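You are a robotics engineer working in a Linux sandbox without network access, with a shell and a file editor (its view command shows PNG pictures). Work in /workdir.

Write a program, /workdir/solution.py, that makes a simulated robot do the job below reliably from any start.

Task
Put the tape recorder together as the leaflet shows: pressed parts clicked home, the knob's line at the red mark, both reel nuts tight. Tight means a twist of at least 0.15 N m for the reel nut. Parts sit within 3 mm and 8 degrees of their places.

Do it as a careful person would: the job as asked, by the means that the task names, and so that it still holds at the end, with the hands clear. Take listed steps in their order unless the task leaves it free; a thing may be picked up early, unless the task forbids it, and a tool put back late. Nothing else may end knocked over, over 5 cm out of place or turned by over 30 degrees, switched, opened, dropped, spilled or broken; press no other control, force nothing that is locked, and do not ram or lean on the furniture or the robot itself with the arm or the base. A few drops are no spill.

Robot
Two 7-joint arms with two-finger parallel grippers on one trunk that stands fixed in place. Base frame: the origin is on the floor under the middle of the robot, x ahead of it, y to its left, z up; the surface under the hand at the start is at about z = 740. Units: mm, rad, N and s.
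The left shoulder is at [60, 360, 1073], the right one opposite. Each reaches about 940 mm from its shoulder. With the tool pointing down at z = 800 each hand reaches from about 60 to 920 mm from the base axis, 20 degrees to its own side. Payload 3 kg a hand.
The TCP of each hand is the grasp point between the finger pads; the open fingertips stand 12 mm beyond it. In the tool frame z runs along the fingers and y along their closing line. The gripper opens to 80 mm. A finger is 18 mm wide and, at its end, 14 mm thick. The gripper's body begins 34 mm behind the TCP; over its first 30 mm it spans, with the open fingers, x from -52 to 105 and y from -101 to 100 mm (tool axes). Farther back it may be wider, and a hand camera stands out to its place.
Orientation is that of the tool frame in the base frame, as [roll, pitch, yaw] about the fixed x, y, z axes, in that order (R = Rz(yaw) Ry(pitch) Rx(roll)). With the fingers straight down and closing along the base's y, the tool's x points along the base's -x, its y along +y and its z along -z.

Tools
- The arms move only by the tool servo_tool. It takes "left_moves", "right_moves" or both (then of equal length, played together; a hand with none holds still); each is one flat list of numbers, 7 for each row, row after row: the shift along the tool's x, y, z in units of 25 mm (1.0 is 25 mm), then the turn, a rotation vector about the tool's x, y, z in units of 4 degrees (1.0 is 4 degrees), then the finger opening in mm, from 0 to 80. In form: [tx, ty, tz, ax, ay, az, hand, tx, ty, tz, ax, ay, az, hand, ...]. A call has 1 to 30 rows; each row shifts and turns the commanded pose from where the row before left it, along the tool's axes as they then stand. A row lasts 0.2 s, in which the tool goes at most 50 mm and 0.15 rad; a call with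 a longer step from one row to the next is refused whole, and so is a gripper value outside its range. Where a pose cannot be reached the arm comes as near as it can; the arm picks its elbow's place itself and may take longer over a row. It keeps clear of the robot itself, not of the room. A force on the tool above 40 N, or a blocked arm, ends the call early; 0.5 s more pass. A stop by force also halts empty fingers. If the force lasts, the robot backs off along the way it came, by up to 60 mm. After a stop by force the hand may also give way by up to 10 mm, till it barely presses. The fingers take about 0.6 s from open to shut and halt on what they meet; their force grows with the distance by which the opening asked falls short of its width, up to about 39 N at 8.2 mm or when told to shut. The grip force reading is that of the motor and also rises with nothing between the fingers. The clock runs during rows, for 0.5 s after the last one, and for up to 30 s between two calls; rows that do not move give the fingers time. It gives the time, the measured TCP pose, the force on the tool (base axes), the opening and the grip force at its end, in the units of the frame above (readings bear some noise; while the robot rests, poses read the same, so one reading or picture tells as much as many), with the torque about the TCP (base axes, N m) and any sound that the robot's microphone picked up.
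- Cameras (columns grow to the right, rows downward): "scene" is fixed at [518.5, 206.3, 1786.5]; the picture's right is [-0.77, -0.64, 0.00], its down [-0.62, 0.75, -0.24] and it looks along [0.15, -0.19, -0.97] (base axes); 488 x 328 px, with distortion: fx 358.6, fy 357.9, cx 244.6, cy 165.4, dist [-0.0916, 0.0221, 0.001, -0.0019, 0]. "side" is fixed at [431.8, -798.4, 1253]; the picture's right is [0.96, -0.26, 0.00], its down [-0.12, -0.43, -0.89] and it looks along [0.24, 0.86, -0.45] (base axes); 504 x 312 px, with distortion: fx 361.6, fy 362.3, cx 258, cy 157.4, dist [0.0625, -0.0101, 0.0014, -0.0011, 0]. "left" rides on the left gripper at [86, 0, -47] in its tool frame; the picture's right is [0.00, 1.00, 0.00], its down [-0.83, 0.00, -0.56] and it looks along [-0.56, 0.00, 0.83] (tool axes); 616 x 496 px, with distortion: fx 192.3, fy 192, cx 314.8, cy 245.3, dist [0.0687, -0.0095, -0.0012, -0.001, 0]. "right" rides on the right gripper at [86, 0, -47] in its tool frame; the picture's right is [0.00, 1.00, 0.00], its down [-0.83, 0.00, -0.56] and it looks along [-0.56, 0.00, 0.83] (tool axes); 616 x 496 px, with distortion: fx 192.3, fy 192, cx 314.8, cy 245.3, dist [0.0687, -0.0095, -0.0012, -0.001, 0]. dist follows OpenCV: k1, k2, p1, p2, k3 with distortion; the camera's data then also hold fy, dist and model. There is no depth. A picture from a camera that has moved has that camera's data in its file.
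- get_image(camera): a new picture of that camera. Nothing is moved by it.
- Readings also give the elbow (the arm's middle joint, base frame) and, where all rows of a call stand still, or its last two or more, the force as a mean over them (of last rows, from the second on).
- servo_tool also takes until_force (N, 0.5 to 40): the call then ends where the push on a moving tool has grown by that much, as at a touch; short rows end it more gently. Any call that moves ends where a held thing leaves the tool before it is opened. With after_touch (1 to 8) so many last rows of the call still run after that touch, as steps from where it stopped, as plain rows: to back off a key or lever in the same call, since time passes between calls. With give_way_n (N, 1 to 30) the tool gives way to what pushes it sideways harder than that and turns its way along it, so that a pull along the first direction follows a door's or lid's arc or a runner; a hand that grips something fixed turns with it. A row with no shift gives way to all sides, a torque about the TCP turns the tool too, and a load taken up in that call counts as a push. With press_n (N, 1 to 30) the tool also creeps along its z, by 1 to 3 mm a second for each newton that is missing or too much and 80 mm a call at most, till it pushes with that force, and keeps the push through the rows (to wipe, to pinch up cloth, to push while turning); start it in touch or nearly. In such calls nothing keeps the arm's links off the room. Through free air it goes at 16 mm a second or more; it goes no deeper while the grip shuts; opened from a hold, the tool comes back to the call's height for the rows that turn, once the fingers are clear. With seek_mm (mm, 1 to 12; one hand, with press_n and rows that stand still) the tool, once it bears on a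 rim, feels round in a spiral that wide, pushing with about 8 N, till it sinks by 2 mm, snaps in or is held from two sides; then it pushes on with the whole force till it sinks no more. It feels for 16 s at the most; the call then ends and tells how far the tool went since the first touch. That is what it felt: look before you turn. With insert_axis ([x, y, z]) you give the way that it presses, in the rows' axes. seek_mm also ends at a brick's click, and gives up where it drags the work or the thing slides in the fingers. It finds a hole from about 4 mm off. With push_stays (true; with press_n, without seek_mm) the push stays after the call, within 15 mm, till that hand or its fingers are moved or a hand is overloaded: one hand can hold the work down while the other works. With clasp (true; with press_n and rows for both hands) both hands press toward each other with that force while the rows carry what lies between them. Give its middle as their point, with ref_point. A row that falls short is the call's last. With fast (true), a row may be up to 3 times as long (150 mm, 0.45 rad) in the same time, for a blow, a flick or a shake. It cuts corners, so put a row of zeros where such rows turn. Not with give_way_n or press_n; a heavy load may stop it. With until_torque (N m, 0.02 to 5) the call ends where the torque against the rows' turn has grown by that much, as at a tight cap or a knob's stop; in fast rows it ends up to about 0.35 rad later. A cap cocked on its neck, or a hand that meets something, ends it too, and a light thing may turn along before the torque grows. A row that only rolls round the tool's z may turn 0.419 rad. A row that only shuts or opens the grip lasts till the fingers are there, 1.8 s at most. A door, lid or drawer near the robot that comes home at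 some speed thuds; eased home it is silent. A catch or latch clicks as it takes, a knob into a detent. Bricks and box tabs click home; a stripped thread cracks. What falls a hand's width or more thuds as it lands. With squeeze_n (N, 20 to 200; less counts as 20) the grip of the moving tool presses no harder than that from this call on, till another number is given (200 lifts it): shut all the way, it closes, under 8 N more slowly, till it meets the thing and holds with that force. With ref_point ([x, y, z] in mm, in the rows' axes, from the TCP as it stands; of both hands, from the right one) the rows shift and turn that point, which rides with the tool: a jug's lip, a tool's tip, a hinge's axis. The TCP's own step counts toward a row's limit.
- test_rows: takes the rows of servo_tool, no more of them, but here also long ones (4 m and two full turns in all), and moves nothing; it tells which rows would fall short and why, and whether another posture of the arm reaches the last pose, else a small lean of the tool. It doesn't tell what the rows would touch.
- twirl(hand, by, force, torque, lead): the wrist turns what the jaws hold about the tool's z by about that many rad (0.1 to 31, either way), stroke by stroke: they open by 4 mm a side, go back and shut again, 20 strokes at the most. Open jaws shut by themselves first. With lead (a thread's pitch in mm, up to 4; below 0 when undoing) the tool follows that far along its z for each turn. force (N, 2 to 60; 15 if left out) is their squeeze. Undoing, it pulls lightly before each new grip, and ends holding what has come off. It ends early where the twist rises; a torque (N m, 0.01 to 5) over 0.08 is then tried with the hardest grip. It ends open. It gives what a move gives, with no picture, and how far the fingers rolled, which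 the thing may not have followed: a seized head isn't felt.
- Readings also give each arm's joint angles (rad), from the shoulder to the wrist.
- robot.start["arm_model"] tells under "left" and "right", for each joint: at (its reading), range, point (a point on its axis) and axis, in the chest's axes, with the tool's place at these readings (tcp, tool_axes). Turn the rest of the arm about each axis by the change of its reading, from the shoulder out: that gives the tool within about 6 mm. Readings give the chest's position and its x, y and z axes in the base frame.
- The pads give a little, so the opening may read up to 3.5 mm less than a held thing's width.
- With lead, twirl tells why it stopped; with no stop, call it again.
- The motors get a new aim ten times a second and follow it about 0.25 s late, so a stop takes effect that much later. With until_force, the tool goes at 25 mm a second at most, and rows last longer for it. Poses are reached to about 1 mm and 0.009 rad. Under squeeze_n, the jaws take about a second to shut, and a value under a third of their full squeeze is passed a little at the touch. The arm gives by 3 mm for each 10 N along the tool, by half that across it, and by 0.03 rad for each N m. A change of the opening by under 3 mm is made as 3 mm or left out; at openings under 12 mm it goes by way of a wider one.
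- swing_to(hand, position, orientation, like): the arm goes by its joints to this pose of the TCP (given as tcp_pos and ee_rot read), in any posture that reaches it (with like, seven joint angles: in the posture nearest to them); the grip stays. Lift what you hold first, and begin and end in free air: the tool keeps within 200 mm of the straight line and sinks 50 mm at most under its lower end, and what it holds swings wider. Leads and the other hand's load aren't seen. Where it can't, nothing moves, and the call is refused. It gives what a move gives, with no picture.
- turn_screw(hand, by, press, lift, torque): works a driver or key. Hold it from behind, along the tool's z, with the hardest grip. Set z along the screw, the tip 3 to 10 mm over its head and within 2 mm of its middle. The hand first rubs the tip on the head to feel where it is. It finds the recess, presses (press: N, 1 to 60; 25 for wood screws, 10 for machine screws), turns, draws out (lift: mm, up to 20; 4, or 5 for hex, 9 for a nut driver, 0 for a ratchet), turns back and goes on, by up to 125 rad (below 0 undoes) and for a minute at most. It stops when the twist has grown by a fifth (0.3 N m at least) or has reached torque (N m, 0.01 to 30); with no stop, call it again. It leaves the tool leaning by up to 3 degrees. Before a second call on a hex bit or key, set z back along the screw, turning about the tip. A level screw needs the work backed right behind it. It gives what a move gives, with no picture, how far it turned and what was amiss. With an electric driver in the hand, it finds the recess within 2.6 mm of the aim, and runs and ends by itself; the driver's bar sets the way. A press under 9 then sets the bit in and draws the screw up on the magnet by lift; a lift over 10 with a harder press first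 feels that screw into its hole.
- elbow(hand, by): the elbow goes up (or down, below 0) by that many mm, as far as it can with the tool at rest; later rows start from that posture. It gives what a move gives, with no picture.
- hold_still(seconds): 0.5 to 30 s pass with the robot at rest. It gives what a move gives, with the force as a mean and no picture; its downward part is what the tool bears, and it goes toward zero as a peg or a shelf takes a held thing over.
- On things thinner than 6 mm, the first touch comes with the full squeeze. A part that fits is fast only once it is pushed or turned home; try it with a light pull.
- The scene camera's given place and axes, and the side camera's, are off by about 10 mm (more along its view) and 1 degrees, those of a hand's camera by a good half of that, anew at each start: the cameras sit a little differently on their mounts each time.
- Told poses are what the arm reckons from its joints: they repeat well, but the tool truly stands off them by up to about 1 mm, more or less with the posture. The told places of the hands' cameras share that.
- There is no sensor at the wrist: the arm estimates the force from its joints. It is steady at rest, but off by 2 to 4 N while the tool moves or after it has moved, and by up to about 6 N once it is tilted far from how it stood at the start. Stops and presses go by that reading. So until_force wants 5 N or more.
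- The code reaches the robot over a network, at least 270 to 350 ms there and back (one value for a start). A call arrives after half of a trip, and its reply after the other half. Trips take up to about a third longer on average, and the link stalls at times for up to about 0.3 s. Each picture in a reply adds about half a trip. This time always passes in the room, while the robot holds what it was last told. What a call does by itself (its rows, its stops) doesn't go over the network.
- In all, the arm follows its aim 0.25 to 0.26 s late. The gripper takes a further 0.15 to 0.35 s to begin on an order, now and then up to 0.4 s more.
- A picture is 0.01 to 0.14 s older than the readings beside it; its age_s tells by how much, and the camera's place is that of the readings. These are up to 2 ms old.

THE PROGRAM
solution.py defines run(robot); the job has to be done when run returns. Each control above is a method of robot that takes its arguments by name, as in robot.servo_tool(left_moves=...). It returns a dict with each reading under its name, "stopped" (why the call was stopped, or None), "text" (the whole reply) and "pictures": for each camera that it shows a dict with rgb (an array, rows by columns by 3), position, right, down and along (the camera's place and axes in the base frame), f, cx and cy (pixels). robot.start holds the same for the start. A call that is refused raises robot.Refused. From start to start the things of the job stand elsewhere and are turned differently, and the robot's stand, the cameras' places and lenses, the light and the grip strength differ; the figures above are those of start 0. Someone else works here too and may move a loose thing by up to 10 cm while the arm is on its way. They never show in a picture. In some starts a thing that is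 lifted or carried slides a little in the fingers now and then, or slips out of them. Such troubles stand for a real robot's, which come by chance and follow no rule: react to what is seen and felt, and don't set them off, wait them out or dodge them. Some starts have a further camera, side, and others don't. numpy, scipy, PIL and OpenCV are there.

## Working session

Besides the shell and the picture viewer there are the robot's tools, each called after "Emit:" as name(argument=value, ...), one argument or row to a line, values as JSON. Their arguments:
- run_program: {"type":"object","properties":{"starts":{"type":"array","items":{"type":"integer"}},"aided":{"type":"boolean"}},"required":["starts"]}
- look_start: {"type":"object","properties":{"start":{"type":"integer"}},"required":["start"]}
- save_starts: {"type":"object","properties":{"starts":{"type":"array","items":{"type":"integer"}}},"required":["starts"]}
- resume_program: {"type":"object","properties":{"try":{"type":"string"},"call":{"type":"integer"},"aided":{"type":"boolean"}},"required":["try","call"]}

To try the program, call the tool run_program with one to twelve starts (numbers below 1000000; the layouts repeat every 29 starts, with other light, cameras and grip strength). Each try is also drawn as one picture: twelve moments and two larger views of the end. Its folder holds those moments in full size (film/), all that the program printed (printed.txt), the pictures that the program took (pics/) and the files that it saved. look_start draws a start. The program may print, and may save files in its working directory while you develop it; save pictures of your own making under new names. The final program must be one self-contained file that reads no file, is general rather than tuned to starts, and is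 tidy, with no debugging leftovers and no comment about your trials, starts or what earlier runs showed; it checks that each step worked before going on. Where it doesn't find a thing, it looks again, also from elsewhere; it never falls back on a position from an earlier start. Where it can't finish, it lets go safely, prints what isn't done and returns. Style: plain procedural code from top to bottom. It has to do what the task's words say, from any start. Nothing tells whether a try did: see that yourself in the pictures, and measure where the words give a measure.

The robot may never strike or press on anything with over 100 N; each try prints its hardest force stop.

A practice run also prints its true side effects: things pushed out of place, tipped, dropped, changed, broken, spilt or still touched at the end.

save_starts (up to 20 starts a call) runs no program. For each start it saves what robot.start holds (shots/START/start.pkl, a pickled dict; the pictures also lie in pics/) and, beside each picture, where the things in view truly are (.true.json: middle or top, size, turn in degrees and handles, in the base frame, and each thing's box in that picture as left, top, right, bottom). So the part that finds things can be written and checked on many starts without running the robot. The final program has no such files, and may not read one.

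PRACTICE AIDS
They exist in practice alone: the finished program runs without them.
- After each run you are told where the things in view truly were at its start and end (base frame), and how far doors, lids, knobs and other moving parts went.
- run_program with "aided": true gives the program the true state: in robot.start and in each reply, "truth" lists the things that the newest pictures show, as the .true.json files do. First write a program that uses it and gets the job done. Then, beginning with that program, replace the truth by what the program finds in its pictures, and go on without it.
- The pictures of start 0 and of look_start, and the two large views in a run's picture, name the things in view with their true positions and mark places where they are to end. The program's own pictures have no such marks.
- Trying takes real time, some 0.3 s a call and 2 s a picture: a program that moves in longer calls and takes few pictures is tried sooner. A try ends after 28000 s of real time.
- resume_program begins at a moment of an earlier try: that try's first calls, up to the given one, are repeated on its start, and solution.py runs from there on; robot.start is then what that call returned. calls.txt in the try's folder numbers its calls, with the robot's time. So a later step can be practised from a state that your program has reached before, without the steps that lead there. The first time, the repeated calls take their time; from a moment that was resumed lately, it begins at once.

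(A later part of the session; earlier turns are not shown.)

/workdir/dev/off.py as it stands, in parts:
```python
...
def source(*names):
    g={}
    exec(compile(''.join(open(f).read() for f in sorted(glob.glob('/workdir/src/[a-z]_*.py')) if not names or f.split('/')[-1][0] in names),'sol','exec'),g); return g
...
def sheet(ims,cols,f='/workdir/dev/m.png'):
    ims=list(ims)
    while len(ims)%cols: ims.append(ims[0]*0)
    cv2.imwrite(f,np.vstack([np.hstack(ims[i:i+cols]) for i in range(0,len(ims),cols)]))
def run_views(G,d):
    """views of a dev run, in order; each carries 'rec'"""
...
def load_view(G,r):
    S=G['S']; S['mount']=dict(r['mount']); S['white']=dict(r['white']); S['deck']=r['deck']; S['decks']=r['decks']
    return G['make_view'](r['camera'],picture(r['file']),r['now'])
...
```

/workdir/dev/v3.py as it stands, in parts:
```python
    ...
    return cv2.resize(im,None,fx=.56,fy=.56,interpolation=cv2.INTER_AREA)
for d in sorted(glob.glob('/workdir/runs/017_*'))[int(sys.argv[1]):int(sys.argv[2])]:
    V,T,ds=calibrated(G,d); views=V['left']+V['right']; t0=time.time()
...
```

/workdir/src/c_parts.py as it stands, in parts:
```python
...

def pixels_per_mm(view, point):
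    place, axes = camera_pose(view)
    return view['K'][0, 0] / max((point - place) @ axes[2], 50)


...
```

```bash
cd /workdir; grep -v '^   \.' runs/022_start2/log.txt | sed -n '/keep 2/,$p' | cut -c1-190 | grep -v "deck check\|real " | head -150
```

```text
313 keep 2
313 keep 3
313 mount reel platter left [ 701.  244. -290.] yaw 0 -40 15
320 confirm reel platter 0.86 [ 1.  -0.1] 0 TRUTH err [ 0.4 -0.4] 0.0 tilt 0 z 745.0
329 took reel platter miss [ 0.2  0.1 -0.1] w 53.1
333 in hand reel platter TRUTH err [ 0.7 -0.6] 0.0 tilt 0 z 863.0 expected z 862.6
338 aimed reel platter [ 0.1 -0.4 -0.6]
344 touch reel platter 0.1 [1.7, 0.8, -0.5]
344 pressed reel platter 0.1 False
347 confirm reel platter 0.96 [ 0.6 -0.3] 0 TRUTH err [ 0.8 -0.9] 0.0 tilt 0 z 817.0
347 keep 4
347 mount reel platter right [ 689. -235.   70.] yaw 90 80 9
356 confirm reel platter 0.93 [ 0.1 -0.1] 0 TRUTH err [0.3 0.6] 0.0 tilt 0 z 745.0
363 took reel platter miss [-0.3 -0.3 -0.4] w 52.5
367 in hand reel platter TRUTH err [-0.2 -0.2] 0.0 tilt 0 z 863.0 expected z 863.0
371 aimed reel platter [ 0.1  0.3 -0.3]
377 touch reel platter 0.1 [-1.1, -0.7, 3.2]
377 pressed reel platter 0.1 False
380 confirm reel platter 0.94 [-0.3  0.6] 0 TRUTH err [-0.2  0. ] 0.0 tilt 0 z 817.0
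380 keep 5
380 mount full reel right [ 902. -298.  -26.] yaw -96 -70 10
388 confirm full reel 0.74 [-0.5  1.3] -4.7 TRUTH err [-0.2 -0.3] -3.7 tilt 0 z 746.0
397 took full reel miss [-0.3  0.2 -0.1] w 8.3
401 in hand full reel TRUTH err [-0.9  0.9] 1.0 tilt 0 z 864.0 expected z 863.8
404 aimed full reel [-0.3  0.   0.2]
404 GRID right tcp [694.6  22.6 861.8] reel [751.0, 42.0, 854.0] 0 platter [750.0, 43.0, 817.0] rad [0.94 0.34] w 8.3
410   reel [694.4  22.9 861.9] [751.0, 43.0, 854.0] 0 29.0
430   reel [694.4  21.1 861.7] [751.0, 41.0, 854.0] 0 29.0
455   reel [695.7  21.4 862.1] [752.0, 41.0, 855.0] 1 29.0
476   reel [695.1  19.9 862.2] [752.0, 40.0, 855.0] 1 28.0
483 touch full reel -0.7 [-1.1, -0.2, 4.3]
483 pressed full reel -0.7 False
487 confirm full reel 0.94 [1.  0.2] -1.9 TRUTH err [ 0.2 -0.4] -0.9 tilt 0 z 828.0
487 keep 6
487 mount empty reel left [854. 265.  -2.] yaw -112 -110 25
497 confirm empty reel 0.85 [0.7 0.1] -0.3 TRUTH err [0.4 0.6] -0.0 tilt 0 z 746.0
504 took empty reel miss [-0.1  0.1  0.3] w 6.3
509 in hand empty reel TRUTH err [0.9 1.8] 2.0 tilt 0 z 864.0 expected z 863.4
514 aimed empty reel [-0.3  0.2  0.3]
514 GRID left tcp [694.2 -81.4 862.3] reel [749.0, -104.0, 854.0] 0 platter [750.0, -101.0, 817.0] rad [ 0.94 -0.34] w 6.3
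520   reel [694.3 -81.7 862.1] [749.0, -104.0, 854.0] 0 -92.0
543   reel [694.1 -82.5 862.2] [749.0, -105.0, 855.0] 1 -92.0
570   reel [692.5 -83.7 861.1] [748.0, -106.0, 855.0] 1 -92.0
592   reel [692.9 -84.2 861.9] [748.0, -106.0, 855.0] 1 -92.0
598 touch empty reel 18.0 [0.0, 3.5, 1.2]
606 pressed empty reel -2.1 False
610 confirm empty reel 0.84 [ 0.7 -0.2] -2.2 TRUTH err [0.9 0.2] -1.2 tilt 0 z 828.0
610 keep 7
610 mount reel nut left [664. 293.  -0.] yaw -70 -70 12
615 confirm reel nut 0.87 [-0.4 -0.1] 0 TRUTH err [-0.5  0.1] 0.0 tilt 0 z 748.0
621 took reel nut miss [-0.1  0.  -0.4] w 25.1
626 in hand reel nut TRUTH err [-0.5  1.1] 0.0 tilt 0 z 866.0 expected z 865.8
630 aimed reel nut [-0.7  0.9 -0.6]
632 touch reel nut 7.0 [1.2, -1.0, 0.5]
695 twirl 4.6 17.994
756 twirl 3.1 34.226
818 twirl 3.4 43.075
818 keys ['stopped', 'text', 'time', 'chest position', 'chest axes', 'fingers rolled', 'strokes', 'truth', 'pictures']
822 nut 0 0.0 [-0.16, -0.01, 0.05] []
824 nut 0.25 0.29 [-0.12, -0.14, 0.06] []
826 nut 0.5 0.52 [-0.26, -0.14, 0.02] []
827 nut 0.75 0.8 [-0.11, -0.15, 0.05] []
829 nut 1.0 0.92 [-0.21, -0.06, 0.09] []
830 nut 1.25 1.09 [-0.22, -0.15, 0.07] []
832 nut 1.5 1.49 [0.04, 0.07, 0.07] []
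834 nut 1.75 1.6 [-0.24, -0.14, 0.03] []
835 nut 2.0 1.89 [0.07, 0.1, 0.12] []
837 nut 2.25 2.23 [-0.06, -0.1, 0.05] []
838 nut 2.5 2.52 [-0.23, -0.07, 0.18] []
840 nut 2.75 2.64 [-0.12, 0.05, 0.12] []
842 nut 3.0 2.92 [0.05, 0.0, 0.06] []
843 nut 4.0 3.61 [-0.07, -0.2, 0.06] []
845 nut 5.0 4.93 [-0.14, -0.03, 0.07] []
847 nut 6.0 5.61 [-0.25, 0.0, 0.1] []
848 nut 7.0 6.88 [-0.09, 0.13, 0.2] []
850 nut 8.0 7.62 [-0.02, 0.05, 0.19] []
852 nut 9.0 8.71 [-0.27, 0.16, 0.16] []
853 nut 10.0 9.8 [-0.41, -0.04, 0.14] []
855 nut 11.0 10.6 [-0.44, -0.15, 0.06] []
856 nut 12.0 12.03 [-0.29, -0.02, 0.1] []
858 nut 13.0 12.83 [-0.35, 0.03, 0.03] []
860 nut 14.0 13.92 [-0.15, 0.18, 0.05] []
861 nut 15.0 14.73 [-0.04, 0.05, 0.02] []
863 nut 18.0 18.05 [-0.34, -0.02, 0.08] []
865 nut 21.0 20.91 [-0.15, -0.03, -0.08] []
866 nut 24.0 24.01 [-0.08, 0.06, 0.03] []
868 nut 27.0 27.33 [-0.34, -0.03, -0.08] []
870 nut 30.0 30.14 [-0.06, 0.1, -0.05] []
871 nut 33.0 33.29 [-0.39, 0.03, 0.1] []
873 nut 36.0 36.1 [-0.21, 0.11, -0.11] []
874 nut 39.0 39.13 [-0.06, 0.21, -0.02] []
876 nut 42.0 41.71 [-0.24, 0.05, 0.17] []
878 nut 45.0 44.69 [-0.06, 0.09, 0.2] []
879 nut 48.0 47.9 [0.04, 0.04, 0.03] []
881 nut 51.0 50.94 [0.28, -0.08, 0.13] []
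882 nut 54.0 53.92 [-0.43, 0.05, 0.17] []
884 nut 57.0 56.78 [-0.18, -0.2, 0.11] []
886 nut 60.0 59.93 [0.04, -0.24, -0.17] []
887 nut 63.0 63.03 [-0.04, -0.11, 0.03] []
889 nut 66.0 66.12 [-0.23, 0.17, 0.01] []
890 nut 69.0 69.33 [-0.24, -0.03, -0.13] []
892 nut 72.0 72.02 [-0.06, -0.13, 0.04] []
894 nut 75.0 75.0 [-0.16, 0.15, -0.08] []
897 confirm reel nut 0.69 [ 0.8 -0.3] 0 TRUTH err [-0.1 -0.9] 0.0 tilt 0 z 841.0
897 keep 8
897 mount reel nut right [ 621. -242.   -0.] yaw 90 90 13
911 confirm reel nut 0.94 [-0.1 -0.1] 0 TRUTH err [-0.4 -0.6] 0.0 tilt 0 z 748.0
919 took reel nut miss [0.5 0.4 0.6] w 25.2
923 in hand reel nut TRUTH err [ 0.4 -0.1] 0.0 tilt 0 z 865.0 expected z 865.1
928 aimed reel nut [-0.6  0.1 -0.9]
930 touch reel nut 7.6 [-0.4, 0.5, 0.8]
993 twirl 4.9 17.994
1054 twirl 2.2 34.575
1089 twirl 2.4 37.804
1089 keys ['stopped', 'text', 'time', 'chest position', 'chest axes', 'fingers rolled', 'strokes', 'truth', 'pictures']
1093 nut 0 0.0 [0.09, 0.12, -0.06] []
1095 nut 0.25 0.34 [0.05, 0.0, -0.02] []
1097 nut 0.5 0.4 [0.01, -0.23, 0.01] []
1098 nut 0.75 0.74 [0.06, 0.14, 0.01] []
1100 nut 1.0 0.97 [0.07, 0.09, 0.06] []
1102 nut 1.25 1.09 [0.03, -0.2, 0.03] []
1103 nut 1.5 1.43 [0.05, 0.07, 0.04] []
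1105 nut 1.75 1.72 [-0.01, -0.26, 0.1] []
1106 nut 2.0 2.01 [-0.01, -0.25, 0.04] []
1108 nut 2.25 2.12 [0.08, 0.08, -0.03] []
1110 nut 2.5 2.41 [-0.02, -0.29, 0.03] []
1111 nut 2.75 2.69 [0.01, -0.17, 0.01] []
1113 nut 3.0 3.04 [0.08, 0.07, 0.07] []
1115 nut 4.0 3.84 [-0.03, 0.15, 0.07] []
1116 nut 5.0 4.98 [-0.2, -0.26, 0.12] []
1118 nut 6.0 5.9 [-0.25, -0.34, -0.02] []
1119 nut 7.0 7.1 [0.06, 0.02, -0.02] []
1121 nut 8.0 8.02 [0.06, -0.12, 0.0] []
1123 nut 9.0 8.88 [-0.08, -0.01, 0.0] []
1124 nut 10.0 10.2 [0.28, -0.39, 0.06] []
1126 nut 11.0 11.12 [0.25, -0.03, 0.03] []
1128 nut 12.0 11.97 [-0.04, -0.47, 0.12] []
1129 nut 13.0 12.89 [0.04, -0.01, 0.1] []
1131 nut 14.0 13.98 [0.05, -0.26, 0.03] []
1132 nut 15.0 14.9 [0.06, -0.42, -0.03] []
1134 nut 18.0 18.11 [0.24, 0.21, -0.06] []
1136 nut 21.0 21.2 [0.0, 0.22, -0.15] []
1137 nut 24.0 24.01 [-0.04, 0.01, -0.09] []
1139 nut 27.0 27.1 [0.08, 0.2, -0.1] []
1141 nut 30.0 30.08 [-0.03, 0.2, -0.19] []
1142 nut 33.0 32.83 [0.11, 0.21, 0.12] []
1144 nut 36.0 35.98 [0.18, 0.23, 0.05] []
1146 nut 39.0 39.02 [0.03, 0.13, 0.09] []
1148 nut 42.0 41.94 [-0.08, -0.15, 0.14] []
1150 nut 45.0 45.03 [0.17, -0.14, 0.01] []
```

```bash
cd /workdir && for s in 2 22; do grep ' G \| GRID' runs/022_start$s/log.txt | cut -c1-170 | sed 's/real//; s/free//'; done; grep -B1 'twirl\|keys' runs/022_start2/log.txt | grep '^   \.' | cut -c1-420
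```

```text
404 GRID right tcp [694.6  22.6 861.8] reel [751.0, 42.0, 854.0] 0 platter [750.0, 43.0, 817.0] rad [0.94 0.34] w 8.3
408 G (0, 0)  [ 0.2 -0.2] [0.2 0. ]  True depth 8.6 dF [ 1.8  0.8 -1.3] dT [-0.18  0.24  0.06] w 8.3
415 G (1, 0)  [ 0.8 -0.3] [1.1 0.2]  True depth 8.6 dF [-1.5  1.1  1.9] dT [-0.15 -0.2   0.06] w 8.3
420 G (-1, 0)  [-0.8 -0.2] [-0.1  0. ]  False depth 3.0 dF [-1.8  1.2  1.9] dT [-0.07 -0.23  0.09] w 8.3
425 G (0, 1)  [0.2 0.8] [0.2 0.5]  False depth 1.4 dF [-0.5 -1.4  2.9] dT [ 0.07  0.   -0.05] w 8.3
429 G (0, -1)  [ 0.  -0.9] [ 0.1 -0. ]  False depth 2.4 dF [ 1.8  1.7 -1.6] dT [-0.02  0.09  0.07] w 8.3
435 G (2, 0)  [ 2.2 -0.2] [1.2 0.3]  False depth 1.8 dF [-1.2  0.5  1. ] dT [-0.05 -0.06 -0.05] w 8.3
442 G (-2, 0)  [-2.  -0.2] [-2.2  0.2]  False depth 2.0 dF [-1.5  0.1 -0.5] dT [ 0.02 -0.29  0.03] w 8.3
448 G (0, 2)  [0.5 2.3] [0.7 1.9]  False depth 2.6 dF [ 1.4 -2.6  2.1] dT [ 0.16  0.16 -0.12] w 8.3
454 G (0, -2)  [-0.1 -2.3] [ 0.2 -1. ]  False depth 1.1 dF [-2.3 -1.2  2.1] dT [ 0.21 -0.22  0.13] w 8.3
460 G (3, 0)  [3.2 0. ] [3.4 0.7]  False depth 1.7 dF [ 1.  -0.8  1.7] dT [-0.06  0.15 -0.07] w 8.3
466 G (-3, 0)  [-3.4  0.9] [-2.6  1. ]  False depth 1.4 dF [0.3 0.6 1.3] dT [ 0.01 -0.03  0.03] w 8.4
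471 G (0, 3)  [-0.4  3. ] [0.2 2.2]  False depth 2.4 dF [ 0.8 -1.3  1.2] dT [ 0.15  0.05 -0.01] w 8.3
475 G (0, -3)  [ 0.  -3.2] [-0.1 -2.8]  False depth 1.2 dF [0.  0.1 1.8] dT [-0.05  0.03  0.02] w 8.3
514 GRID left tcp [694.2 -81.4 862.3] reel [749.0, -104.0, 854.0] 0 platter [750.0, -101.0, 817.0] rad [ 0.94 -0.34] w 6.3
518 G (0, 0)  [-0.1 -0.1] [0.7 1. ]  True depth 8.2 dF [2.1 1.6 2.2] dT [ 0.12 -0.15  0.34] w 6.3
524 G (1, 0)  [1.1 0.2] [1.3 0.8]  False depth 2.6 dF [0.2 0.6 1.6] dT [-0.17 -0.02  0.11] w 6.3
529 G (-1, 0)  [-1.1  0.3] [-0.5  0.1]  False depth 2.2 dF [0.1 1.5 2. ] dT [-0.14  0.13  0.24] w 6.3
536 G (0, 1)  [0.1 0.3] [0.6 1.3]  True depth 8.7 dF [-0.5 -0.1  0.6] dT [ 0.06 -0.29 -0.03] w 6.3
542 G (0, -1)  [ 0.2 -1.3] [ 0.3 -1.4]  False depth 1.5 dF [-1.6 -0.7  2.1] dT [-0.08 -0.17 -0.04] w 6.3
547 G (2, 0)  [ 2.  -0.1] [2.  0.9]  False depth 2.2 dF [0.2 1.  3. ] dT [0.03 0.18 0.02] w 6.3
554 G (-2, 0)  [-1.2  0.2] [-1.2 -0.5]  False depth 3.6 dF [ 1.9 -0.8  1.2] dT [0.03 0.06 0.1 ] w 6.4
561 G (0, 2)  [0.  1.7] [0.5 2. ]  True depth 8.6 dF [0.6 1.7 0.4] dT [-0.21  0.08  0.2 ] w 6.3
568 G (0, -2)  [-0.5 -2.4] [ 0.4 -2.4]  False depth 3.2 dF [-1.1  2.3  2.8] dT [-0.13 -0.19  0.04] w 6.4
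573 G (3, 0)  [2.6 0.1] [3.6 0.4]  False depth 2.2 dF [1.  0.4 2.8] dT [ 0.08 -0.02 -0.09] w 6.4
579 G (-3, 0)  [-3.2 -0.3] [-2.1 -0.2]  False depth 2.6 dF [-1.5 -0.4  0.2] dT [-0.06 -0.15  0.09] w 6.4
584 G (0, 3)  [0.3 3. ] [0.6 3.1]  True depth 8.9 dF [ 1.6 -3.3  0.6] dT [ 0.14  0.16 -0.04] w 6.3
591 G (0, -3)  [-0.4 -3.3] [ 0.8 -3. ]  False depth 1.7 dF [-1.2 -0.5  0.6] dT [-0.05 -0.3   0.14] w 6.3
467 GRID right tcp [694.4 121.  861.7] reel [750.0, 140.0, 853.0] 0 platter [749.0, 141.0, 817.0] rad [0.94 0.34] w 8.3
473 G (0, 0)  [-0.5  0.2] [ 0.1 -0. ]  True depth 8.8 dF [ 0.   0.4 -0.3] dT [-0.13  0.08  0.16] w 8.3
480 G (1, 0)  [ 1.3 -0.5] [1.  0.9]  False depth 1.5 dF [-0.1 -1.1  0.9] dT [ 0.12  0.02 -0.03] w 8.3
487 G (-1, 0)  [-0.3  0. ] [-0.6 -0.1]  True depth 9.4 dF [ 0.2  0.4 -0.1] dT [ 0.13 -0.02 -0.01] w 8.3
494 G (0, 1)  [0.5 1.4] [0.4 0.8]  False depth 2.4 dF [-0.3  1.4  0.7] dT [-0.15 -0.1   0.07] w 8.3
501 G (0, -1)  [ 0.5 -1.3] [-0.2 -1.2]  False depth 2.3 dF [-1.1  1.5  1. ] dT [ 0.04 -0.09  0.05] w 8.3
506 G (2, 0)  [1.7 0.1] [1.4 0.1]  False depth 2.0 dF [0.8 1.  0.8] dT [-0.15  0.08  0.04] w 8.3
512 G (-2, 0)  [-1.8 -0.3] [-0.9 -0. ]  False depth 5.6 dF [ 4.   1.6 -0.2] dT [-0.15 -0.02  0.24] w 8.3
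519 G (0, 2)  [-0.   3.2] [0.2 2.2]  False depth 1.5 dF [ 0.  -0.1  1.5] dT [-0.19 -0.14 -0.03] w 8.3
526 G (0, -2)  [-0.  -2.3] [-0.3 -0.8]  True depth 8.4 dF [-1.4 -0.2  0.1] dT [ 0.2  -0.11  0.2 ] w 8.3
533 G (3, 0)  [2.6 0.1] [3.4 0.3]  False depth 1.4 dF [-1.2  0.2  1. ] dT [ 0.07 -0.08  0.2 ] w 8.3
538 G (-3, 0)  [-2.9  0.1] [-2.7  0.1]  False depth 1.9 dF [-0.2 -1.6  1.3] dT [ 0.1  -0.27  0.07] w 8.3
543 G (0, 3)  [-0.3  3. ] [0.5 3.5]  False depth 1.3 dF [-0.6 -0.9  0. ] dT [ 0.05 -0.09  0.08] w 8.3
549 G (0, -3)  [-0.3 -3.3] [ 1.4 -2.9]  False depth 1.5 dF [ 0.3 -1.   0.2] dT [ 0.21 -0.18 -0.06] w 8.3
586 GRID left tcp [694.6 -22.7 861.7] reel [750.0, -5.0, 854.0] 0 platter [750.0, -3.0, 817.0] rad [0.94 0.34] w 8.2
590 G (0, 0)  [0.1 0.1] [ 0.6 -0.1]  True depth 8.6 dF [ 1.6  1.4 -0.5] dT [-0.08  0.15 -0.02] w 8.2
598 G (1, 0)  [0.2 0. ] [ 0.5 -0.2]  True depth 8.0 dF [ 0.3 -1.2  0.6] dT [0.14 0.03 0.03] w 8.2
603 G (-1, 0)  [-0.7 -0.1] [-0.1 -0.1]  True depth 7.4 dF [1.2 1.2 0. ] dT [0.06 0.03 0.13] w 8.2
608 G (0, 1)  [0.2 0.8] [0.4 0.9]  True depth 8.0 dF [ 0.  -0.6 -0.3] dT [ 0.01  0.05 -0.03] w 8.2
613 G (0, -1)  [ 0.3 -1. ] [ 0.1 -1.2]  False depth 2.1 dF [ 0.3 -0.9  1.2] dT [ 0.11 -0.02  0.12] w 8.2
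618 G (2, 0)  [2.3 0.1] [ 1.3 -0.4]  False depth 1.7 dF [0.  0.4 0.4] dT [ 0.09 -0.03  0.07] w 8.2
625 G (-2, 0)  [-2.5  0.3] [-0.6 -0.2]  False depth 2.5 dF [0.1 2.8 1.1] dT [-0.09 -0.19  0.12] w 8.2
631 G (0, 2)  [0.3 1.9] [0.3 1.6]  True depth 9.5 dF [ 0.  -0.8  1.8] dT [ 0.13 -0.11  0.09] w 8.2
638 G (0, -2)  [ 0.4 -2.3] [ 0.8 -2.5]  False depth 0.4 dF [-0.8 -0.5  1.6] dT [ 0.03 -0.04 -0.12] w 8.2
645 G (3, 0)  [3.5 0.3] [ 3.4 -0.3]  False depth 1.9 dF [ 0.  -0.1  1.2] dT [-0.02 -0.16  0.05] w 8.2
652 G (-3, 0)  [-2.6  0.3] [-2.7  0.6]  False depth 2.2 dF [-0.7  0.2  3.1] dT [ 0.03 -0.01  0.  ] w 8.2
657 G (0, 3)  [0.1 2.9] [0.3 2.3]  True depth 6.8 dF [ 3.  -2.2  1.6] dT [-0.05  0.09 -0.22] w 8.2
663 G (0, -3)  [ 0.2 -3.2] [ 0.3 -3.7]  False depth 0.7 dF [1.6 0.2 4.1] dT [-0.06 -0.17 -0.09] w 8.2
   . 695.3  l p[750.6, 42.4, 851.4] F[0.1, -0.2, -0.1] w39.3 fingers rolled: 17.994 strokes: 7
   . 756.3  l p[750.3, 42.7, 849.9] F[2.2, 2.3, -1.1] w40.0 fingers rolled: 16.232 strokes: 6
   . 817.8  l p[750.4, 42.5, 850.2] F[1.4, 0.3, -1.5] w39.5 fingers rolled: 8.849 strokes: 7 stopped: the twist at the wrist rose to the torque asked for
   . 992.6  r p[751.1, -102.0, 852.7] F[-2.8, 1.0, -0.4] w39.3 fingers rolled: 17.994 strokes: 7
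   . 1054.3  r p[750.6, -101.5, 850.0] F[-1.6, -1.5, 0.3] w39.3 fingers rolled: 16.581 strokes: 6
   . 1088.9  r p[750.6, -101.4, 850.2] F[-1.2, -0.5, 0.8] w40.0 fingers rolled: 3.229 strokes: 4 stopped: the twist at the wrist rose to the torque asked for
```

```bash
cd /workdir && grep -v '^   \.' runs/022_start22/log.txt | sed -n '/keep 5/,$p' | grep -v ' G \|deck check\|real \| nut [0-9]' | cut -c1-150; grep ' nut [0-9]' runs/022_start22/log.txt | awk '{printf "%s:%s ", $3, $7}' | tr -d '[]'; ls runs/022_start22; cat runs/022_start22/printed.txt | tail -5
```

```text
442 keep 5
442 mount full reel right [ 776. -224.   41.] yaw -89 110 36
449 confirm full reel 0.92 [-0.3  0.5] 5.5 TRUTH err [-0.6 -0.8] 5.2 tilt 0 z 746.0
455 took full reel miss [-0.1 -0.1  0.1] w 8.3
464 in hand full reel TRUTH err [0.5 1.9] 1.1 tilt 0 z 864.0 expected z 863.4
467 aimed full reel [-0.1  0.3 -0.1]
467 GRID right tcp [694.4 121.  861.7] reel [750.0, 140.0, 853.0] 0 platter [749.0, 141.0, 817.0] rad [0.94 0.34] w 8.3
474   reel [694.7 121.5 861.7] [750.0, 141.0, 853.0] 0 -90.0
502   reel [694.6 119.5 861.9] [750.0, 139.0, 854.0] 1 -90.0
527   reel [695.4 118.8 862.4] [750.0, 138.0, 855.0] 1 -90.0
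550   reel [695.7 118.2 861.7] [751.0, 137.0, 854.0] 1 -90.0
557 touch full reel -0.3 [-0.5, -0.5, 1.3]
557 pressed full reel -0.3 False
560 confirm full reel 0.22 [1.  1.3] 0 TRUTH err [0.9 2.6] 1.1 tilt 0 z 828.0
560 keep 6
560 mount empty reel left [785. 328.  -1.] yaw -71 -70 15
570 confirm empty reel 0.88 [1.  0.2] -0.2 TRUTH err [1.  2.1] -0.3 tilt 0 z 746.0
578 took empty reel miss [ 0.1  0.2 -0.3] w 8.2
583 in hand empty reel TRUTH err [0.1 1.9] 1.1 tilt 0 z 864.0 expected z 864.4
586 aimed empty reel [-0.1 -0.1  0.3]
586 GRID left tcp [694.6 -22.7 861.7] reel [750.0, -5.0, 854.0] 0 platter [750.0, -3.0, 817.0] rad [0.94 0.34] w 8.2
591   reel [695.2 -22.6 861.1] [750.0, -4.0, 854.0] 0 -91.0
614   reel [695.7 -23.7 861.4] [751.0, -6.0, 854.0] 0 -91.0
639   reel [695.5 -25.3 861.4] [751.0, -7.0, 855.0] 1 -91.0
664   reel [696.2 -25.8 861. ] [751.0, -8.0, 854.0] 1 -91.0
672 touch empty reel -0.7 [-0.7, 0.1, 2.8]
672 pressed empty reel -0.7 False
676 confirm empty reel 0.89 [0.6 0.2] -1.1 TRUTH err [0.6 1.5] -0.1 tilt 0 z 828.0
676 keep 7
676 mount reel nut left [644. 298.   0.] yaw -70 -70 20
687 took reel nut miss [-0.1  0.5  0.7] w 25.2
691 in hand reel nut TRUTH err [-0.7  2.3] 0.0 tilt 0 z 866.0 expected z 866.2
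696 aimed reel nut [ 1.  -0.3  0. ]
763 twirl 3.8 17.994
824 twirl -0.4 34.226
861 twirl -1.3 38.362
861 keys ['stopped', 'text', 'time', 'chest position', 'chest axes', 'fingers rolled', 'strokes', 'truth', 'pictures']
940 keep 8
940 mount reel nut right [ 592. -247.   -0.] yaw 70 70 15
958 took reel nut miss [-0.5 -0.3  0.2] w 24.8
962 in hand reel nut TRUTH err [-0.4  0.4] 0.0 tilt 0 z 866.0 expected z 865.3
966 aimed reel nut [-0.1 -0.3 -0.2]
1032 twirl 3.6 17.994
1093 twirl 0.4 34.051
1129 twirl -0.6 38.187000000000005
1129 keys ['stopped', 'text', 'time', 'chest position', 'chest axes', 'fingers rolled', 'strokes', 'truth', 'pictures']
check: check: check: reel:0.8 reel:1.7, 0:-0.02 0.25:-0.02 0.5:0.11 0.75:0.16 1.0:0.22 1.25:0.11 1.5:0.13 1.75:0.21 2.0:0.07 2.25:0.05 2.5:0.08 2.75:0.27 3.0:0.08 4.0:0.18 5.0:0.41 6.0:0.48 7.0:0.17 8.0:0.22 9.0:0.46 10.0:0.37 11.0:0.33 12.0:0.19 13.0:0.15 14.0:0.12 15.0:0.15 18.0:0.17 21.0:0.22 24.0:0.34 27.0:0.21 30.0:0.14 33.0:0.07 36.0:-0.04 39.0:0.1 42.0:0.24 45.0:0.31 48.0:0.4 51.0:0.36 54.0:0.33 57.0:0.24 60.0:0.3 63.0:0.13 66.0:0.11 69.0:0.16 72.0:0.08 75.0:0.12 reel:0.4 reel:-0.3 reel:-1.1, 0:0.29 0.25:0.19 0.5:0.16 0.75:0.37 1.0:0.32 1.25:0.33 1.5:0.37 1.75:0.17 2.0:0.21 2.25:0.17 2.5:0.34 2.75:0.11 3.0:0.27 4.0:0.29 5.0:0.47 6.0:0.35 7.0:0.34 8.0:0.44 9.0:0.47 10.0:0.4 11.0:0.27 12.0:0.39 13.0:0.24 14.0:0.27 15.0:0.37 18.0:0.19 21.0:0.16 24.0:0.19 27.0:0.06 30.0:0.03 33.0:-0.09 36.0:-0.17 39.0:-0.16 42.0:0.13 45.0:0.31 48.0:0.43 51.0:0.26 54.0:0.14 57.0:0.11 60.0:0.18 63.0:-0.06 66.0:-0.04 69.0:0.0 72.0:-0.04 75.0:-0.13 reel:2. calls.txt
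film
film.png
log.txt
pics
printed.txt
solution.py
state1.pkl
state2.pkl
state3.pkl
state4.pkl
state5.pkl
state6.pkl
state7.pkl
state8.pkl
views.pkl
```

```bash
cd /workdir && grep -A3 ' keys' runs/022_start2/log.txt runs/022_start22/log.txt | cut -c1-200 | grep -v keys; grep -A3 ' nut 75' runs/022_start2/log.txt | cut -c1-200; sed -n 325,335p runs/022_start2/calls.txt | cut -c1-200; python - <<'E'
import sys; sys.path.insert(0,'dev')
from off import *
G=source(*'abc')
R=run_views(G,'runs/022_start2')
print([t for t in R[-1]['truth'] if 'nut' in t['name'] or 'recorder' in t['name']])
E
grep ' nut [0-9]' runs/022_start22/log.txt | awk '{printf "%s:%.2f ", $3, $3-$4}'
```

```text
runs/022_start2/log.txt-   . 819.2  l p[750.4, 42.5, 850.1] F[2.8, -1.0, -1.7] w24.4
runs/022_start2/log.txt-   . 820.6  l p[750.4, 42.5, 850.1] F[1.6, -0.5, -1.6] w24.4
runs/022_start2/log.txt-822 nut 0 0.0 [-0.16, -0.01, 0.05] []
--
runs/022_start2/log.txt-   . 1090.3  r p[750.6, -101.4, 850.2] F[-2.4, -0.3, 1.9] w24.9
runs/022_start2/log.txt-   . 1091.7  r p[750.6, -101.4, 850.2] F[-1.1, 0.4, 1.2] w24.9
runs/022_start2/log.txt-1093 nut 0 0.0 [0.09, 0.12, -0.06] []
--
runs/022_start22/log.txt-   . 862.4  l p[749.8, 141.8, 846.5] F[0.6, 0.4, -0.9] w24.3
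runs/022_start22/log.txt-   . 863.9  l p[749.8, 141.8, 846.6] F[-1.1, 1.1, 0.5] w24.3
runs/022_start22/log.txt-866 nut 0 -0.11 [-0.14, -0.01, -0.02] []
--
runs/022_start22/log.txt-   . 1130.8  r p[750.3, -3.9, 846.9] F[1.4, 0.2, 0.5] w24.3
runs/022_start22/log.txt-   . 1132.2  r p[750.3, -3.9, 846.9] F[-2.8, -1.9, 2.2] w24.3
runs/022_start22/log.txt-1134 nut 0 -0.11 [0.21, -0.31, 0.29] []
894 nut 75.0 75.0 [-0.16, 0.15, -0.08] []
   . 895.4  l p[750.6, 42.5, 850.0] F[1.8, 0.4, -0.1] w36.5
   . 896.8  l p[750.6, 42.8, 886.0] F[0.9, 0.7, -0.6] w36.5
897 confirm reel nut 0.69 [ 0.8 -0.3] 0 TRUTH err [-0.1 -0.9] 0.0 tilt 0 z 841.0
--
1167 nut 75.0 74.83 [-0.12, -0.22, 0.1] []
   . 1167.9  r p[750.2, -101.3, 850.6] F[-1.2, 1.8, 1.5] w36.7
   . 1169.3  r p[750.0, -101.0, 886.2] F[-0.2, 1.0, -0.4] w36.7
1169 confirm reel nut 0.11 [ 3.  -1.8] 0 TRUTH err [ 3.1 -2.4] 0.0 tilt 0 z 841.0
325 598.4 s servo_tool
326 600.2 s servo_tool
327 602.0 s servo_tool
328 603.8 s servo_tool
329 605.6 s servo_tool
330 606.6 s servo_tool
331 608.4 s servo_tool
332 609.8 s servo_tool
333 610.2 s get_image
334 615.0 s servo_tool
335 615.3 s get_image
[{'name': 'tape recorder', 'centre': [709.0, -29.0, 792.0], 'size': [290.0, 220.0, 104.0], 'yaw': -90.0, 'tilt': 0, 'foot_top_z': [740.0, 844.0]}, {'name': 'reel nut', 'centre': [751.0, 43.0, 841.0], 'size': [26.0, 26.0, 16.0], 'yaw': -44.0, 'tilt': 0, 'foot_top_z': [833.0, 849.0]}, {'name': 'reel nut', 'centre': [750.0, -101.0, 841.0], 'size': [26.0, 26.0, 16.0], 'yaw': 49.0, 'tilt': 0, 'foot_top_z': [833.0, 849.0]}]
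check:0.00 check:0.00 check:0.00 reel:0.00 reel:0.00 0:0.11 0.25:0.36 0.5:0.33 0.75:0.29 1.0:0.43 1.25:0.39 1.5:0.30 1.75:0.49 2.0:0.40 2.25:0.36 2.5:0.44 2.75:0.34 3.0:0.54 4.0:0.73 5.0:0.53 6.0:0.61 7.0:0.41 8.0:0.61 9.0:0.41 10.0:0.60 11.0:0.69 12.0:0.48 13.0:0.62 14.0:0.71 15.0:0.39 18.0:0.52 21.0:0.49 24.0:0.51 27.0:0.53 30.0:0.21 33.0:0.00 36.0:0.13 39.0:0.10 42.0:0.23 45.0:0.60 48.0:0.85 51.0:0.52 54.0:0.71 57.0:0.33 60.0:0.30 63.0:0.15 66.0:0.34 69.0:0.25 72.0:0.21 75.0:0.11 reel:0.00 reel:0.00 reel:0.00 0:0.11 0.25:0.19 0.5:0.33 0.75:0.41 1.0:0.31 1.25:0.39 1.5:0.41 1.75:0.37 2.0:0.45 2.25:0.47 2.5:0.44 2.75:0.46 3.0:0.54 4.0:0.45 5.0:0.65 6.0:0.50 7.0:0.24 8.0:0.61 9.0:0.29 10.0:0.43 11.0:0.34 12.0:0.43 13.0:0.22 14.0:0.54 15.0:0.22 18.0:0.35 21.0:0.32 24.0:0.11 27.0:0.13 30.0:0.03 33.0:0.00 36.0:0.25 39.0:0.04 42.0:0.35 45.0:0.60 48.0:0.62 51.0:0.41 54.0:0.08 57.0:0.39 60.0:0.01 63.0:0.03 66.0:0.05 69.0:0.02 72.0:0.04 75.0:-0.17 reel:0.00 
```

```bash
cd /workdir && for s in 15 17; do echo == $s; grep -v '^   \.' runs/022_start$s/log.txt | sed -n '/keep 1/,$p' | grep -v 'CLOSE\|real ' | cut -c1-150; done; tail -22 runs/022_start17/log.txt | grep '^   \.' | cut -c1-330
```

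```text
== 15
21 keep 1
21 tip head block left [591.   7.  24.] 0 [600.    21.09] yaw -66 -200 18 -45 19
66 took head block miss [-0.1 -0.3  0.3] w 47.5
75 put 4.7
91 TIP head block pred [ 600.     21.09 -110.  ] 90 truth [597.0, 23.0, 751.0] -110.0 90
91 tip head block left [ 597.   23. -110.] 90 [600.    21.09] yaw -20 -40 -30 18 3
104 took head block miss [-0.7  0.4 -1.2] w 47.8
110 put 1.0
121 TIP head block pred [ 600.     21.09 -130.  ] 180 truth [595.0, 25.0, 749.0] -130.0 180
121 tip head block left [ 595.   25. -130.] 180 [600.    26.09] yaw -40 -140 18 -45 20
135 took head block miss [-0.1  0.2 -0.2] w 47.5
144 put 0.5
157 TIP head block pred [ 600.     26.09 -230.  ] 90 truth [597.0, 24.0, 751.0] 131.0 90
157 tip head block left [ 597.   24. -230.] 90 [600.    26.09] yaw -140 -140 18 -45 7
167 took head block miss [ 0.1 -0.1  0.4] w 47.8
174 put -0.5
187 TIP head block pred [ 600.     26.09 -230.  ] 0 truth [603.0, 30.0, 749.0] 129.0 0
187 tip speed knob right [586. -53.  42.] 0 [600.   -53.91] yaw 52 200 18 -45 29
203 took speed knob miss [ 0.1 -0.1  0. ] w 20.8
213 put 0.8
225 TIP speed knob pred [600.   -53.91 110.  ] -90 truth [604.0, -50.0, 751.0] 107.0 87
225 tip speed knob left [604. -50. 110.] -90 [605.   -48.91] yaw -160 -140 18 -45 4
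242 took speed knob miss [ 0.  -0.2 -0.3] w 21.1
249 put 0.7
Traceback (most recent call last):
  File "solution.py", line 1426, in run
    _run(robot)
    ~~~~^^^^^^^
  File "solution.py", line 1494, in _run
    tip(part, onward)
    ~~~^^^^^^^^^^^^^^
  File "solution.py", line 1482, in tip
    t = tip_find(part)
  File "solution.py", line 1466, in tip_find
    t = true_of(part['kind'], xy); note('TIP', part['kind'], 'pred', part['pose'], part['lean'], 'truth', t['centre'], t['yaw'], t['tilt'])
  File "solution.py", line 1442, in true_of
    return min([t for t in S['truth'] if t['name'] == kind], key=lambda t: np.hypot(*(xy - t['centre'][:2])))
ValueError: min() iterable argument is empty
== 17
21 keep 1
21 tip head cover left [600. 105. 108.] 0 [600.   104.27] yaw 18 -180 18 -45 13
70 took head cover miss [-0.6  0.3  0.3] w 55.2
81 put 3.8
96 TIP head cover pred [600.   104.27 -90.  ] 90 truth [598.0, 106.0, 755.0] 90.0 90
96 tip head cover left [598. 106. -90.] 90 [600.   104.27] yaw -180 -180 18 -45 5
109 took head cover miss [-0.3  0.3  0.3] w 55.2
116 put 1.6
130 TIP head cover pred [600.   104.27 -90.  ] 180 truth [597.0, 105.0, 752.0] 90.0 180
130 tip head cover left [597. 105. -90.] 180 [600.   104.27] yaw 0 -180 18 -45 21
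144 took head cover miss [ 0.1  0.2 -0.7] w 55.2
155 put 4.0
170 TIP head cover pred [ 600.    104.27 -270.  ] 90 truth [591.0, 105.0, 755.0] -90.0 90
170 tip head cover left [ 591.  105. -270.] 90 [600.   104.27] yaw -180 -180 18 -45 2
181 took head cover miss [-0.2  0.4 -0.2] w 54.9
188 put 0.7
202 TIP head cover pred [ 600.    104.27 -270.  ] 0 truth [593.0, 104.0, 752.0] -90.0 0
202 tip reel nut right [ 728. -247.   -0.] 0 [ 730.   -215.73] yaw 50 180 18 -45 18
220 took reel nut miss [0.6 0.1 0.3] w 24.9
231 put 1.9
243 TIP reel nut pred [ 730.   -215.73   90.  ] -90 truth [731.0, -221.0, 753.0] 96.0 90
243 tip reel nut right [ 731. -221.   90.] -90 [ 730.   -215.73] yaw 180 180 0 -45 13
257 took reel nut miss [-0.1 -0.1  0.1] w 24.9
265 put -0.9
277 TIP reel nut pred [ 730.   -215.73   90.  ] 180 truth [721.0, -216.0, 748.0] 171.0 180
277 tip reel nut right [ 721. -216.   90.] 180 [ 720.   -215.73] yaw 60 180 18 -45 21
290 took reel nut miss [-0.6  0.5 -0.3] w 24.9
300 put 1.2
312 TIP reel nut pred [ 720.   -215.73   90.  ] 90 truth [745.0, -216.0, 748.0] -71.0 180
312 NOT AS PREDICTED
312 tip reel nut right [ 745. -216.   90.] 180 [ 745.   -210.73] yaw 40 180 18 -45 14
324 took reel nut miss [0.1 0.2 0.2] w 24.6
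336 put 1.1
348 TIP reel nut pred [ 745.   -210.73   90.  ] 90 truth [771.0, -212.0, 748.0] 68.0 180
348 NOT AS PREDICTED
348 tip roller cap right [ 594. -276.   -0.] 0 [ 600.   -275.73] yaw 50 120 18 -45 26
359 took roller cap miss [ 0.  -0.6  0.6] w 12.9
366 put -0.0
377 TIP roller cap pred [ 600.   -275.73   30.  ] -90 truth [603.0, -283.0, 747.0] -148.0 90
377 tip roller cap right [ 603. -283.   30.] -90 [ 605.   -280.73] yaw -60 0 -45 18 8
390 took roller cap miss [ 0.6 -1.   0.9] w 12.9
398 put -0.5
411 TIP roller cap pred [ 605.   -280.73   90.  ] 180 truth [607.0, -282.0, 746.0] -105.0 180
411 tip roller cap right [ 607. -282.   90.] 180 [ 605.   -280.73] yaw -10 120 18 -45 30
420 took roller cap miss [-0.1 -0.4  0.3] w 13.4
429 put -0.2
441 TIP roller cap pred [ 605.   -280.73   30.  ] 90 truth [604.0, -282.0, 747.0] 35.0 86
441 tip roller cap right [ 604. -282.   30.] 90 [ 605.   -280.73] yaw -60 0 -45 18 7
453 took roller cap miss [0.1 0.2 0.2] w 12.9
460 put -0.5
473 TIP roller cap pred [ 605.   -280.73   90.  ] 0 truth [612.0, -281.0, 746.0] 108.0 0
473 tip pinch roller left [566. 356.  -0.] 0 [610.   239.27] yaw 10 -80 18 -45 24
488 took pinch roller miss [0.2 0.  0.3] w 27.2
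497 put 3.3
510 TIP pinch roller pred [ 610.    239.27 -170.  ] -90 truth [605.0, 262.0, 747.0] 85.0 0
510 NOT AS PREDICTED
510 tip pinch roller left [ 605.  262. -170.] 0 [605.   239.27] yaw -120 -80 18 -45 11
519 took pinch roller miss [ 0.   0.3 -0.2] w 27.2
526 put 3.5
539 TIP pinch roller pred [ 605.    239.27 -170.  ] -90 truth [603.0, 261.0, 747.0] 116.0 0
539 NOT AS PREDICTED
548 confirm roller cap 0.91 [-1.7 -0.4] 0 TRUTH err [-0.7 -0.3] 0.0 tilt 0 z 746.0
554 took roller cap miss [-0.3  0.5 -0.3] w 12.9
Traceback (most recent call last):
  File "solution.py", line 1426, in run
    _run(robot)
    ~~~~^^^^^^^
  File "solution.py", line 1500, in _run
    if pick_up(part, hold): put_down(part, hold, xy, hold['end_yaw'], 15, DECK_Z); tip_find(part)
                            ~~~~~~~~^^^^^^^^^^^^^^^^^^^^^^^^^^^^^^^^^^^^^^^^^^^^^
  File "solution.py", line 1139, in put_down
    if not carry(part, hold, xy, yaw, pitch, floor + (18 if tips else 10)):
           ~~~~~^^^^^^^^^^^^^^^^^^^^^^^^^^^^^^^^^^^^^^^^^^^^^^^^^^^^^^^^^^
  File "solution.py", line 1128, in carry
    raise RuntimeError(f"the arm was stopped with the {part['kind']} in the hand")
RuntimeError: the arm was stopped with the roller cap in the hand
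   . 547.7  r p[603.0, -138.9, 782.7] F[-0.7, -1.2, 1.9] w24.9
   . 549.2  r p[601.8, -139.2, 780.5] F[-0.3, -0.7, 1.8] w24.9
   . 551.5 {'until_force': 10} r p[602.2, -139.2, 756.5] F[-1.5, 0.8, 2.2] w24.9
   . 552.5 {'until_force': 10} r p[602.0, -138.8, 755.3] F[-1.3, 0.1, 2.9] w24.9
   . 554.0  r p[602.0, -138.8, 755.3] F[-1.3, 0.2, 2.8] w12.9
   . 559.5  r p[817.5, 40.5, 869.1] F[-0.1, -0.7, 0.6] w12.9 right hand out of reach, approached as far as the arm can: row 23 (row 23: the arm is stretched; short by 8.0 mm and 0.0 rad)
   . 564.4  r p[818.1, 39.5, 898.6] F[0.9, 0.5, 0.8] w12.9 right hand out of reach, approached as far as the arm can: row 19 (row 19: the arm is stretched; short by 7.0 mm and 0.0 rad)
```

```bash
cd /workdir && tail -32 runs/022_start15/log.txt | grep '^   \.\|^[0-9]' | cut -c1-260; python - <<'E'
import sys; sys.path.insert(0,'dev')
from off import *
fs=sorted(glob.glob('runs/022_start15/pics/*.png'))[-3:]+sorted(glob.glob('runs/022_start15/film/*'))[-1:]
print(fs)
sheet([cv2.resize(cv2.imread(f),(616,496)) for f in fs],2)
E
```

```text
225 tip speed knob left [604. -50. 110.] -90 [605.   -48.91] yaw -160 -140 18 -45 4
   . 228.3  r p[469.1, -399.7, 989.8] F[-0.6, 1.1, -0.1] w79.9
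   . 234.9  l p[603.2, -50.5, 784.7] F[0.7, 2.2, 1.2] w33.5
235 CLOSE speed knob [604. -50. 110.] -90
   . 236.4  l p[603.8, -49.7, 782.1] F[0.7, 1.6, 1.4] w33.5
   . 238.8 {'until_force': 10} l p[603.7, -49.3, 757.9] F[-0.4, 1.3, 0.4] w33.5
   . 239.8  l p[603.9, -50.3, 758.1] F[-0.7, 1.3, 0.0] w33.5
   . 240.8 {'until_force': 10} l p[604.0, -50.2, 755.4] F[-0.8, 1.3, 0.2] w33.5
   . 242.3  l p[604.0, -50.2, 755.6] F[-0.8, 1.3, 0.3] w21.1
242 took speed knob miss [ 0.  -0.2 -0.3] w 21.1
   . 246.3  l p[604.5, -49.0, 774.6] F[-0.7, 1.5, 0.9] w21.1
   . 249.1 {'until_force': 6} l p[604.8, -49.2, 757.2] F[-0.1, 1.4, 1.4] w21.1
249 put 0.7
   . 250.6  l p[604.8, -49.1, 757.2] F[-0.2, 1.4, 1.8] w33.2
   . 252.0  l p[604.7, -49.2, 786.3] F[0.9, 1.4, 0.6] w33.2
   . 258.3  l p[468.1, 398.8, 991.1] F[-0.2, -0.3, 1.7] w33.2
   . 262.9  r p[569.2, -13.0, 919.3] F[1.0, 0.3, -0.3] w79.9
   . 268.0  r p[652.9, -35.3, 919.6] F[0.5, 0.7, 0.4] w79.9
['runs/022_start15/pics/123_left.png', 'runs/022_start15/pics/137_right.png', 'runs/022_start15/pics/139_right.png', 'runs/022_start15/film/11_269s.png']
```

View /workdir/dev/m.png

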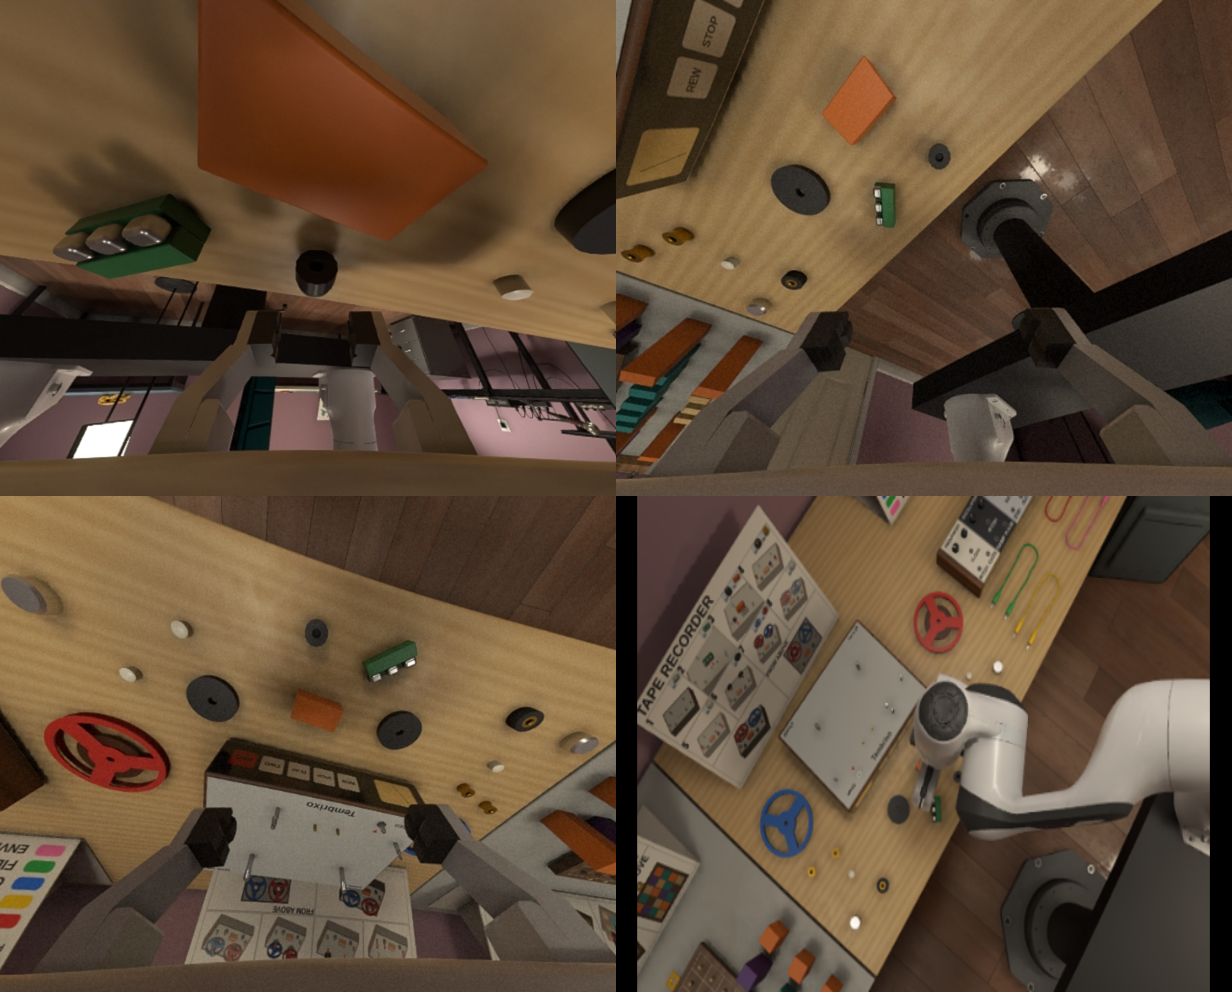

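```bash
cd /workdir && cat > dev/v8.py <<'E'
from off import *
G=source(*'abc'); S=G['S']
# labelled set of tipped parts: (run, time, kind, pose, lean)
L=[]
for run in ('022_start15','022_start17'):
    R=run_views(G,'/workdir/runs/'+run)
    for l in open('/workdir/runs/'+run+'/log.txt'):
        m=re.match(r'(\d+) TIP (.*) pred \[(.*)\] (-?\d+) truth \[(.*)\] (\S+) (\S+)',l)
        if m:
            t=int(m[1]); i=max(k for k,r in enumerate(R) if r['t']<t+0.6); c=[float(x) for x in m[5].split(',')]; lean=int(m[4]); tilt=float(m[7])
            if abs(tilt-abs(lean))>30: lean=int(round(tilt/90)*90)
            L.append(dict(run=run,kind=m[2],pose=np.array([c[0],c[1],float(m[3].split()[2])]),lean=lean,recs=R[i-1:i+2],yaw=float(m[6])))
    if run.endswith('15'): L.append(dict(run=run,kind='speed knob',pose=np.array([603,-49,-230.]),lean=180,recs=R[-2:],yaw=0))
pickle.dump(L,open('/workdir/dev/tipped.pkl','wb'))
ims=[]
for e in L:
    if e['lean']==0 and e['kind']=='pinch roller': continue
    for k,r in enumerate(e['recs']+e['recs'][:3-len(e['recs'])]):
        v=load_view(G,r); p=np.r_[e['pose'][:2],750]; c=G['project'](v,p); half=G['pixels_per_mm'](v,p)*(G['KINDS'][e['kind']][2]*.62+7); z=66/half; x0,y0=c-half
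        im=cv2.warpAffine(cv2.imread(r['file']),np.float32([[z,0,-x0*z],[0,z,-y0*z]]),(132,132),flags=cv2.INTER_CUBIC); im=np.clip((im/255.)**.7*270,0,255).astype(np.uint8)
        if k==0: cv2.putText(im,'%s %d'%(e['kind'].split()[1],e['lean']),(2,12),0,.45,(255,255,255))
        ims.append(im)
sheet(ims,9)
E
python dev/v8.py; grep -l "LOST\|slip" runs/*/log.txt runs/*/printed.txt 2>/dev/null | head -20; ls runs | tr '\n' ' '
```

```text
003_start0 004_start0 005_start0 006_start0 007_start0 008_start0 009_start0 010_start0 011_start0 012_start0 013_start0 014_start0 015_start0 016_start0 017_start1 017_start10 017_start19 017_start21 017_start22 017_start25 017_start26 017_start27 017_start3 017_start5 017_start7 017_start8 018_start1 018_start3 019_start1 019_start3 020_start5 021_start5 022_start15 022_start17 022_start2 022_start22 
```

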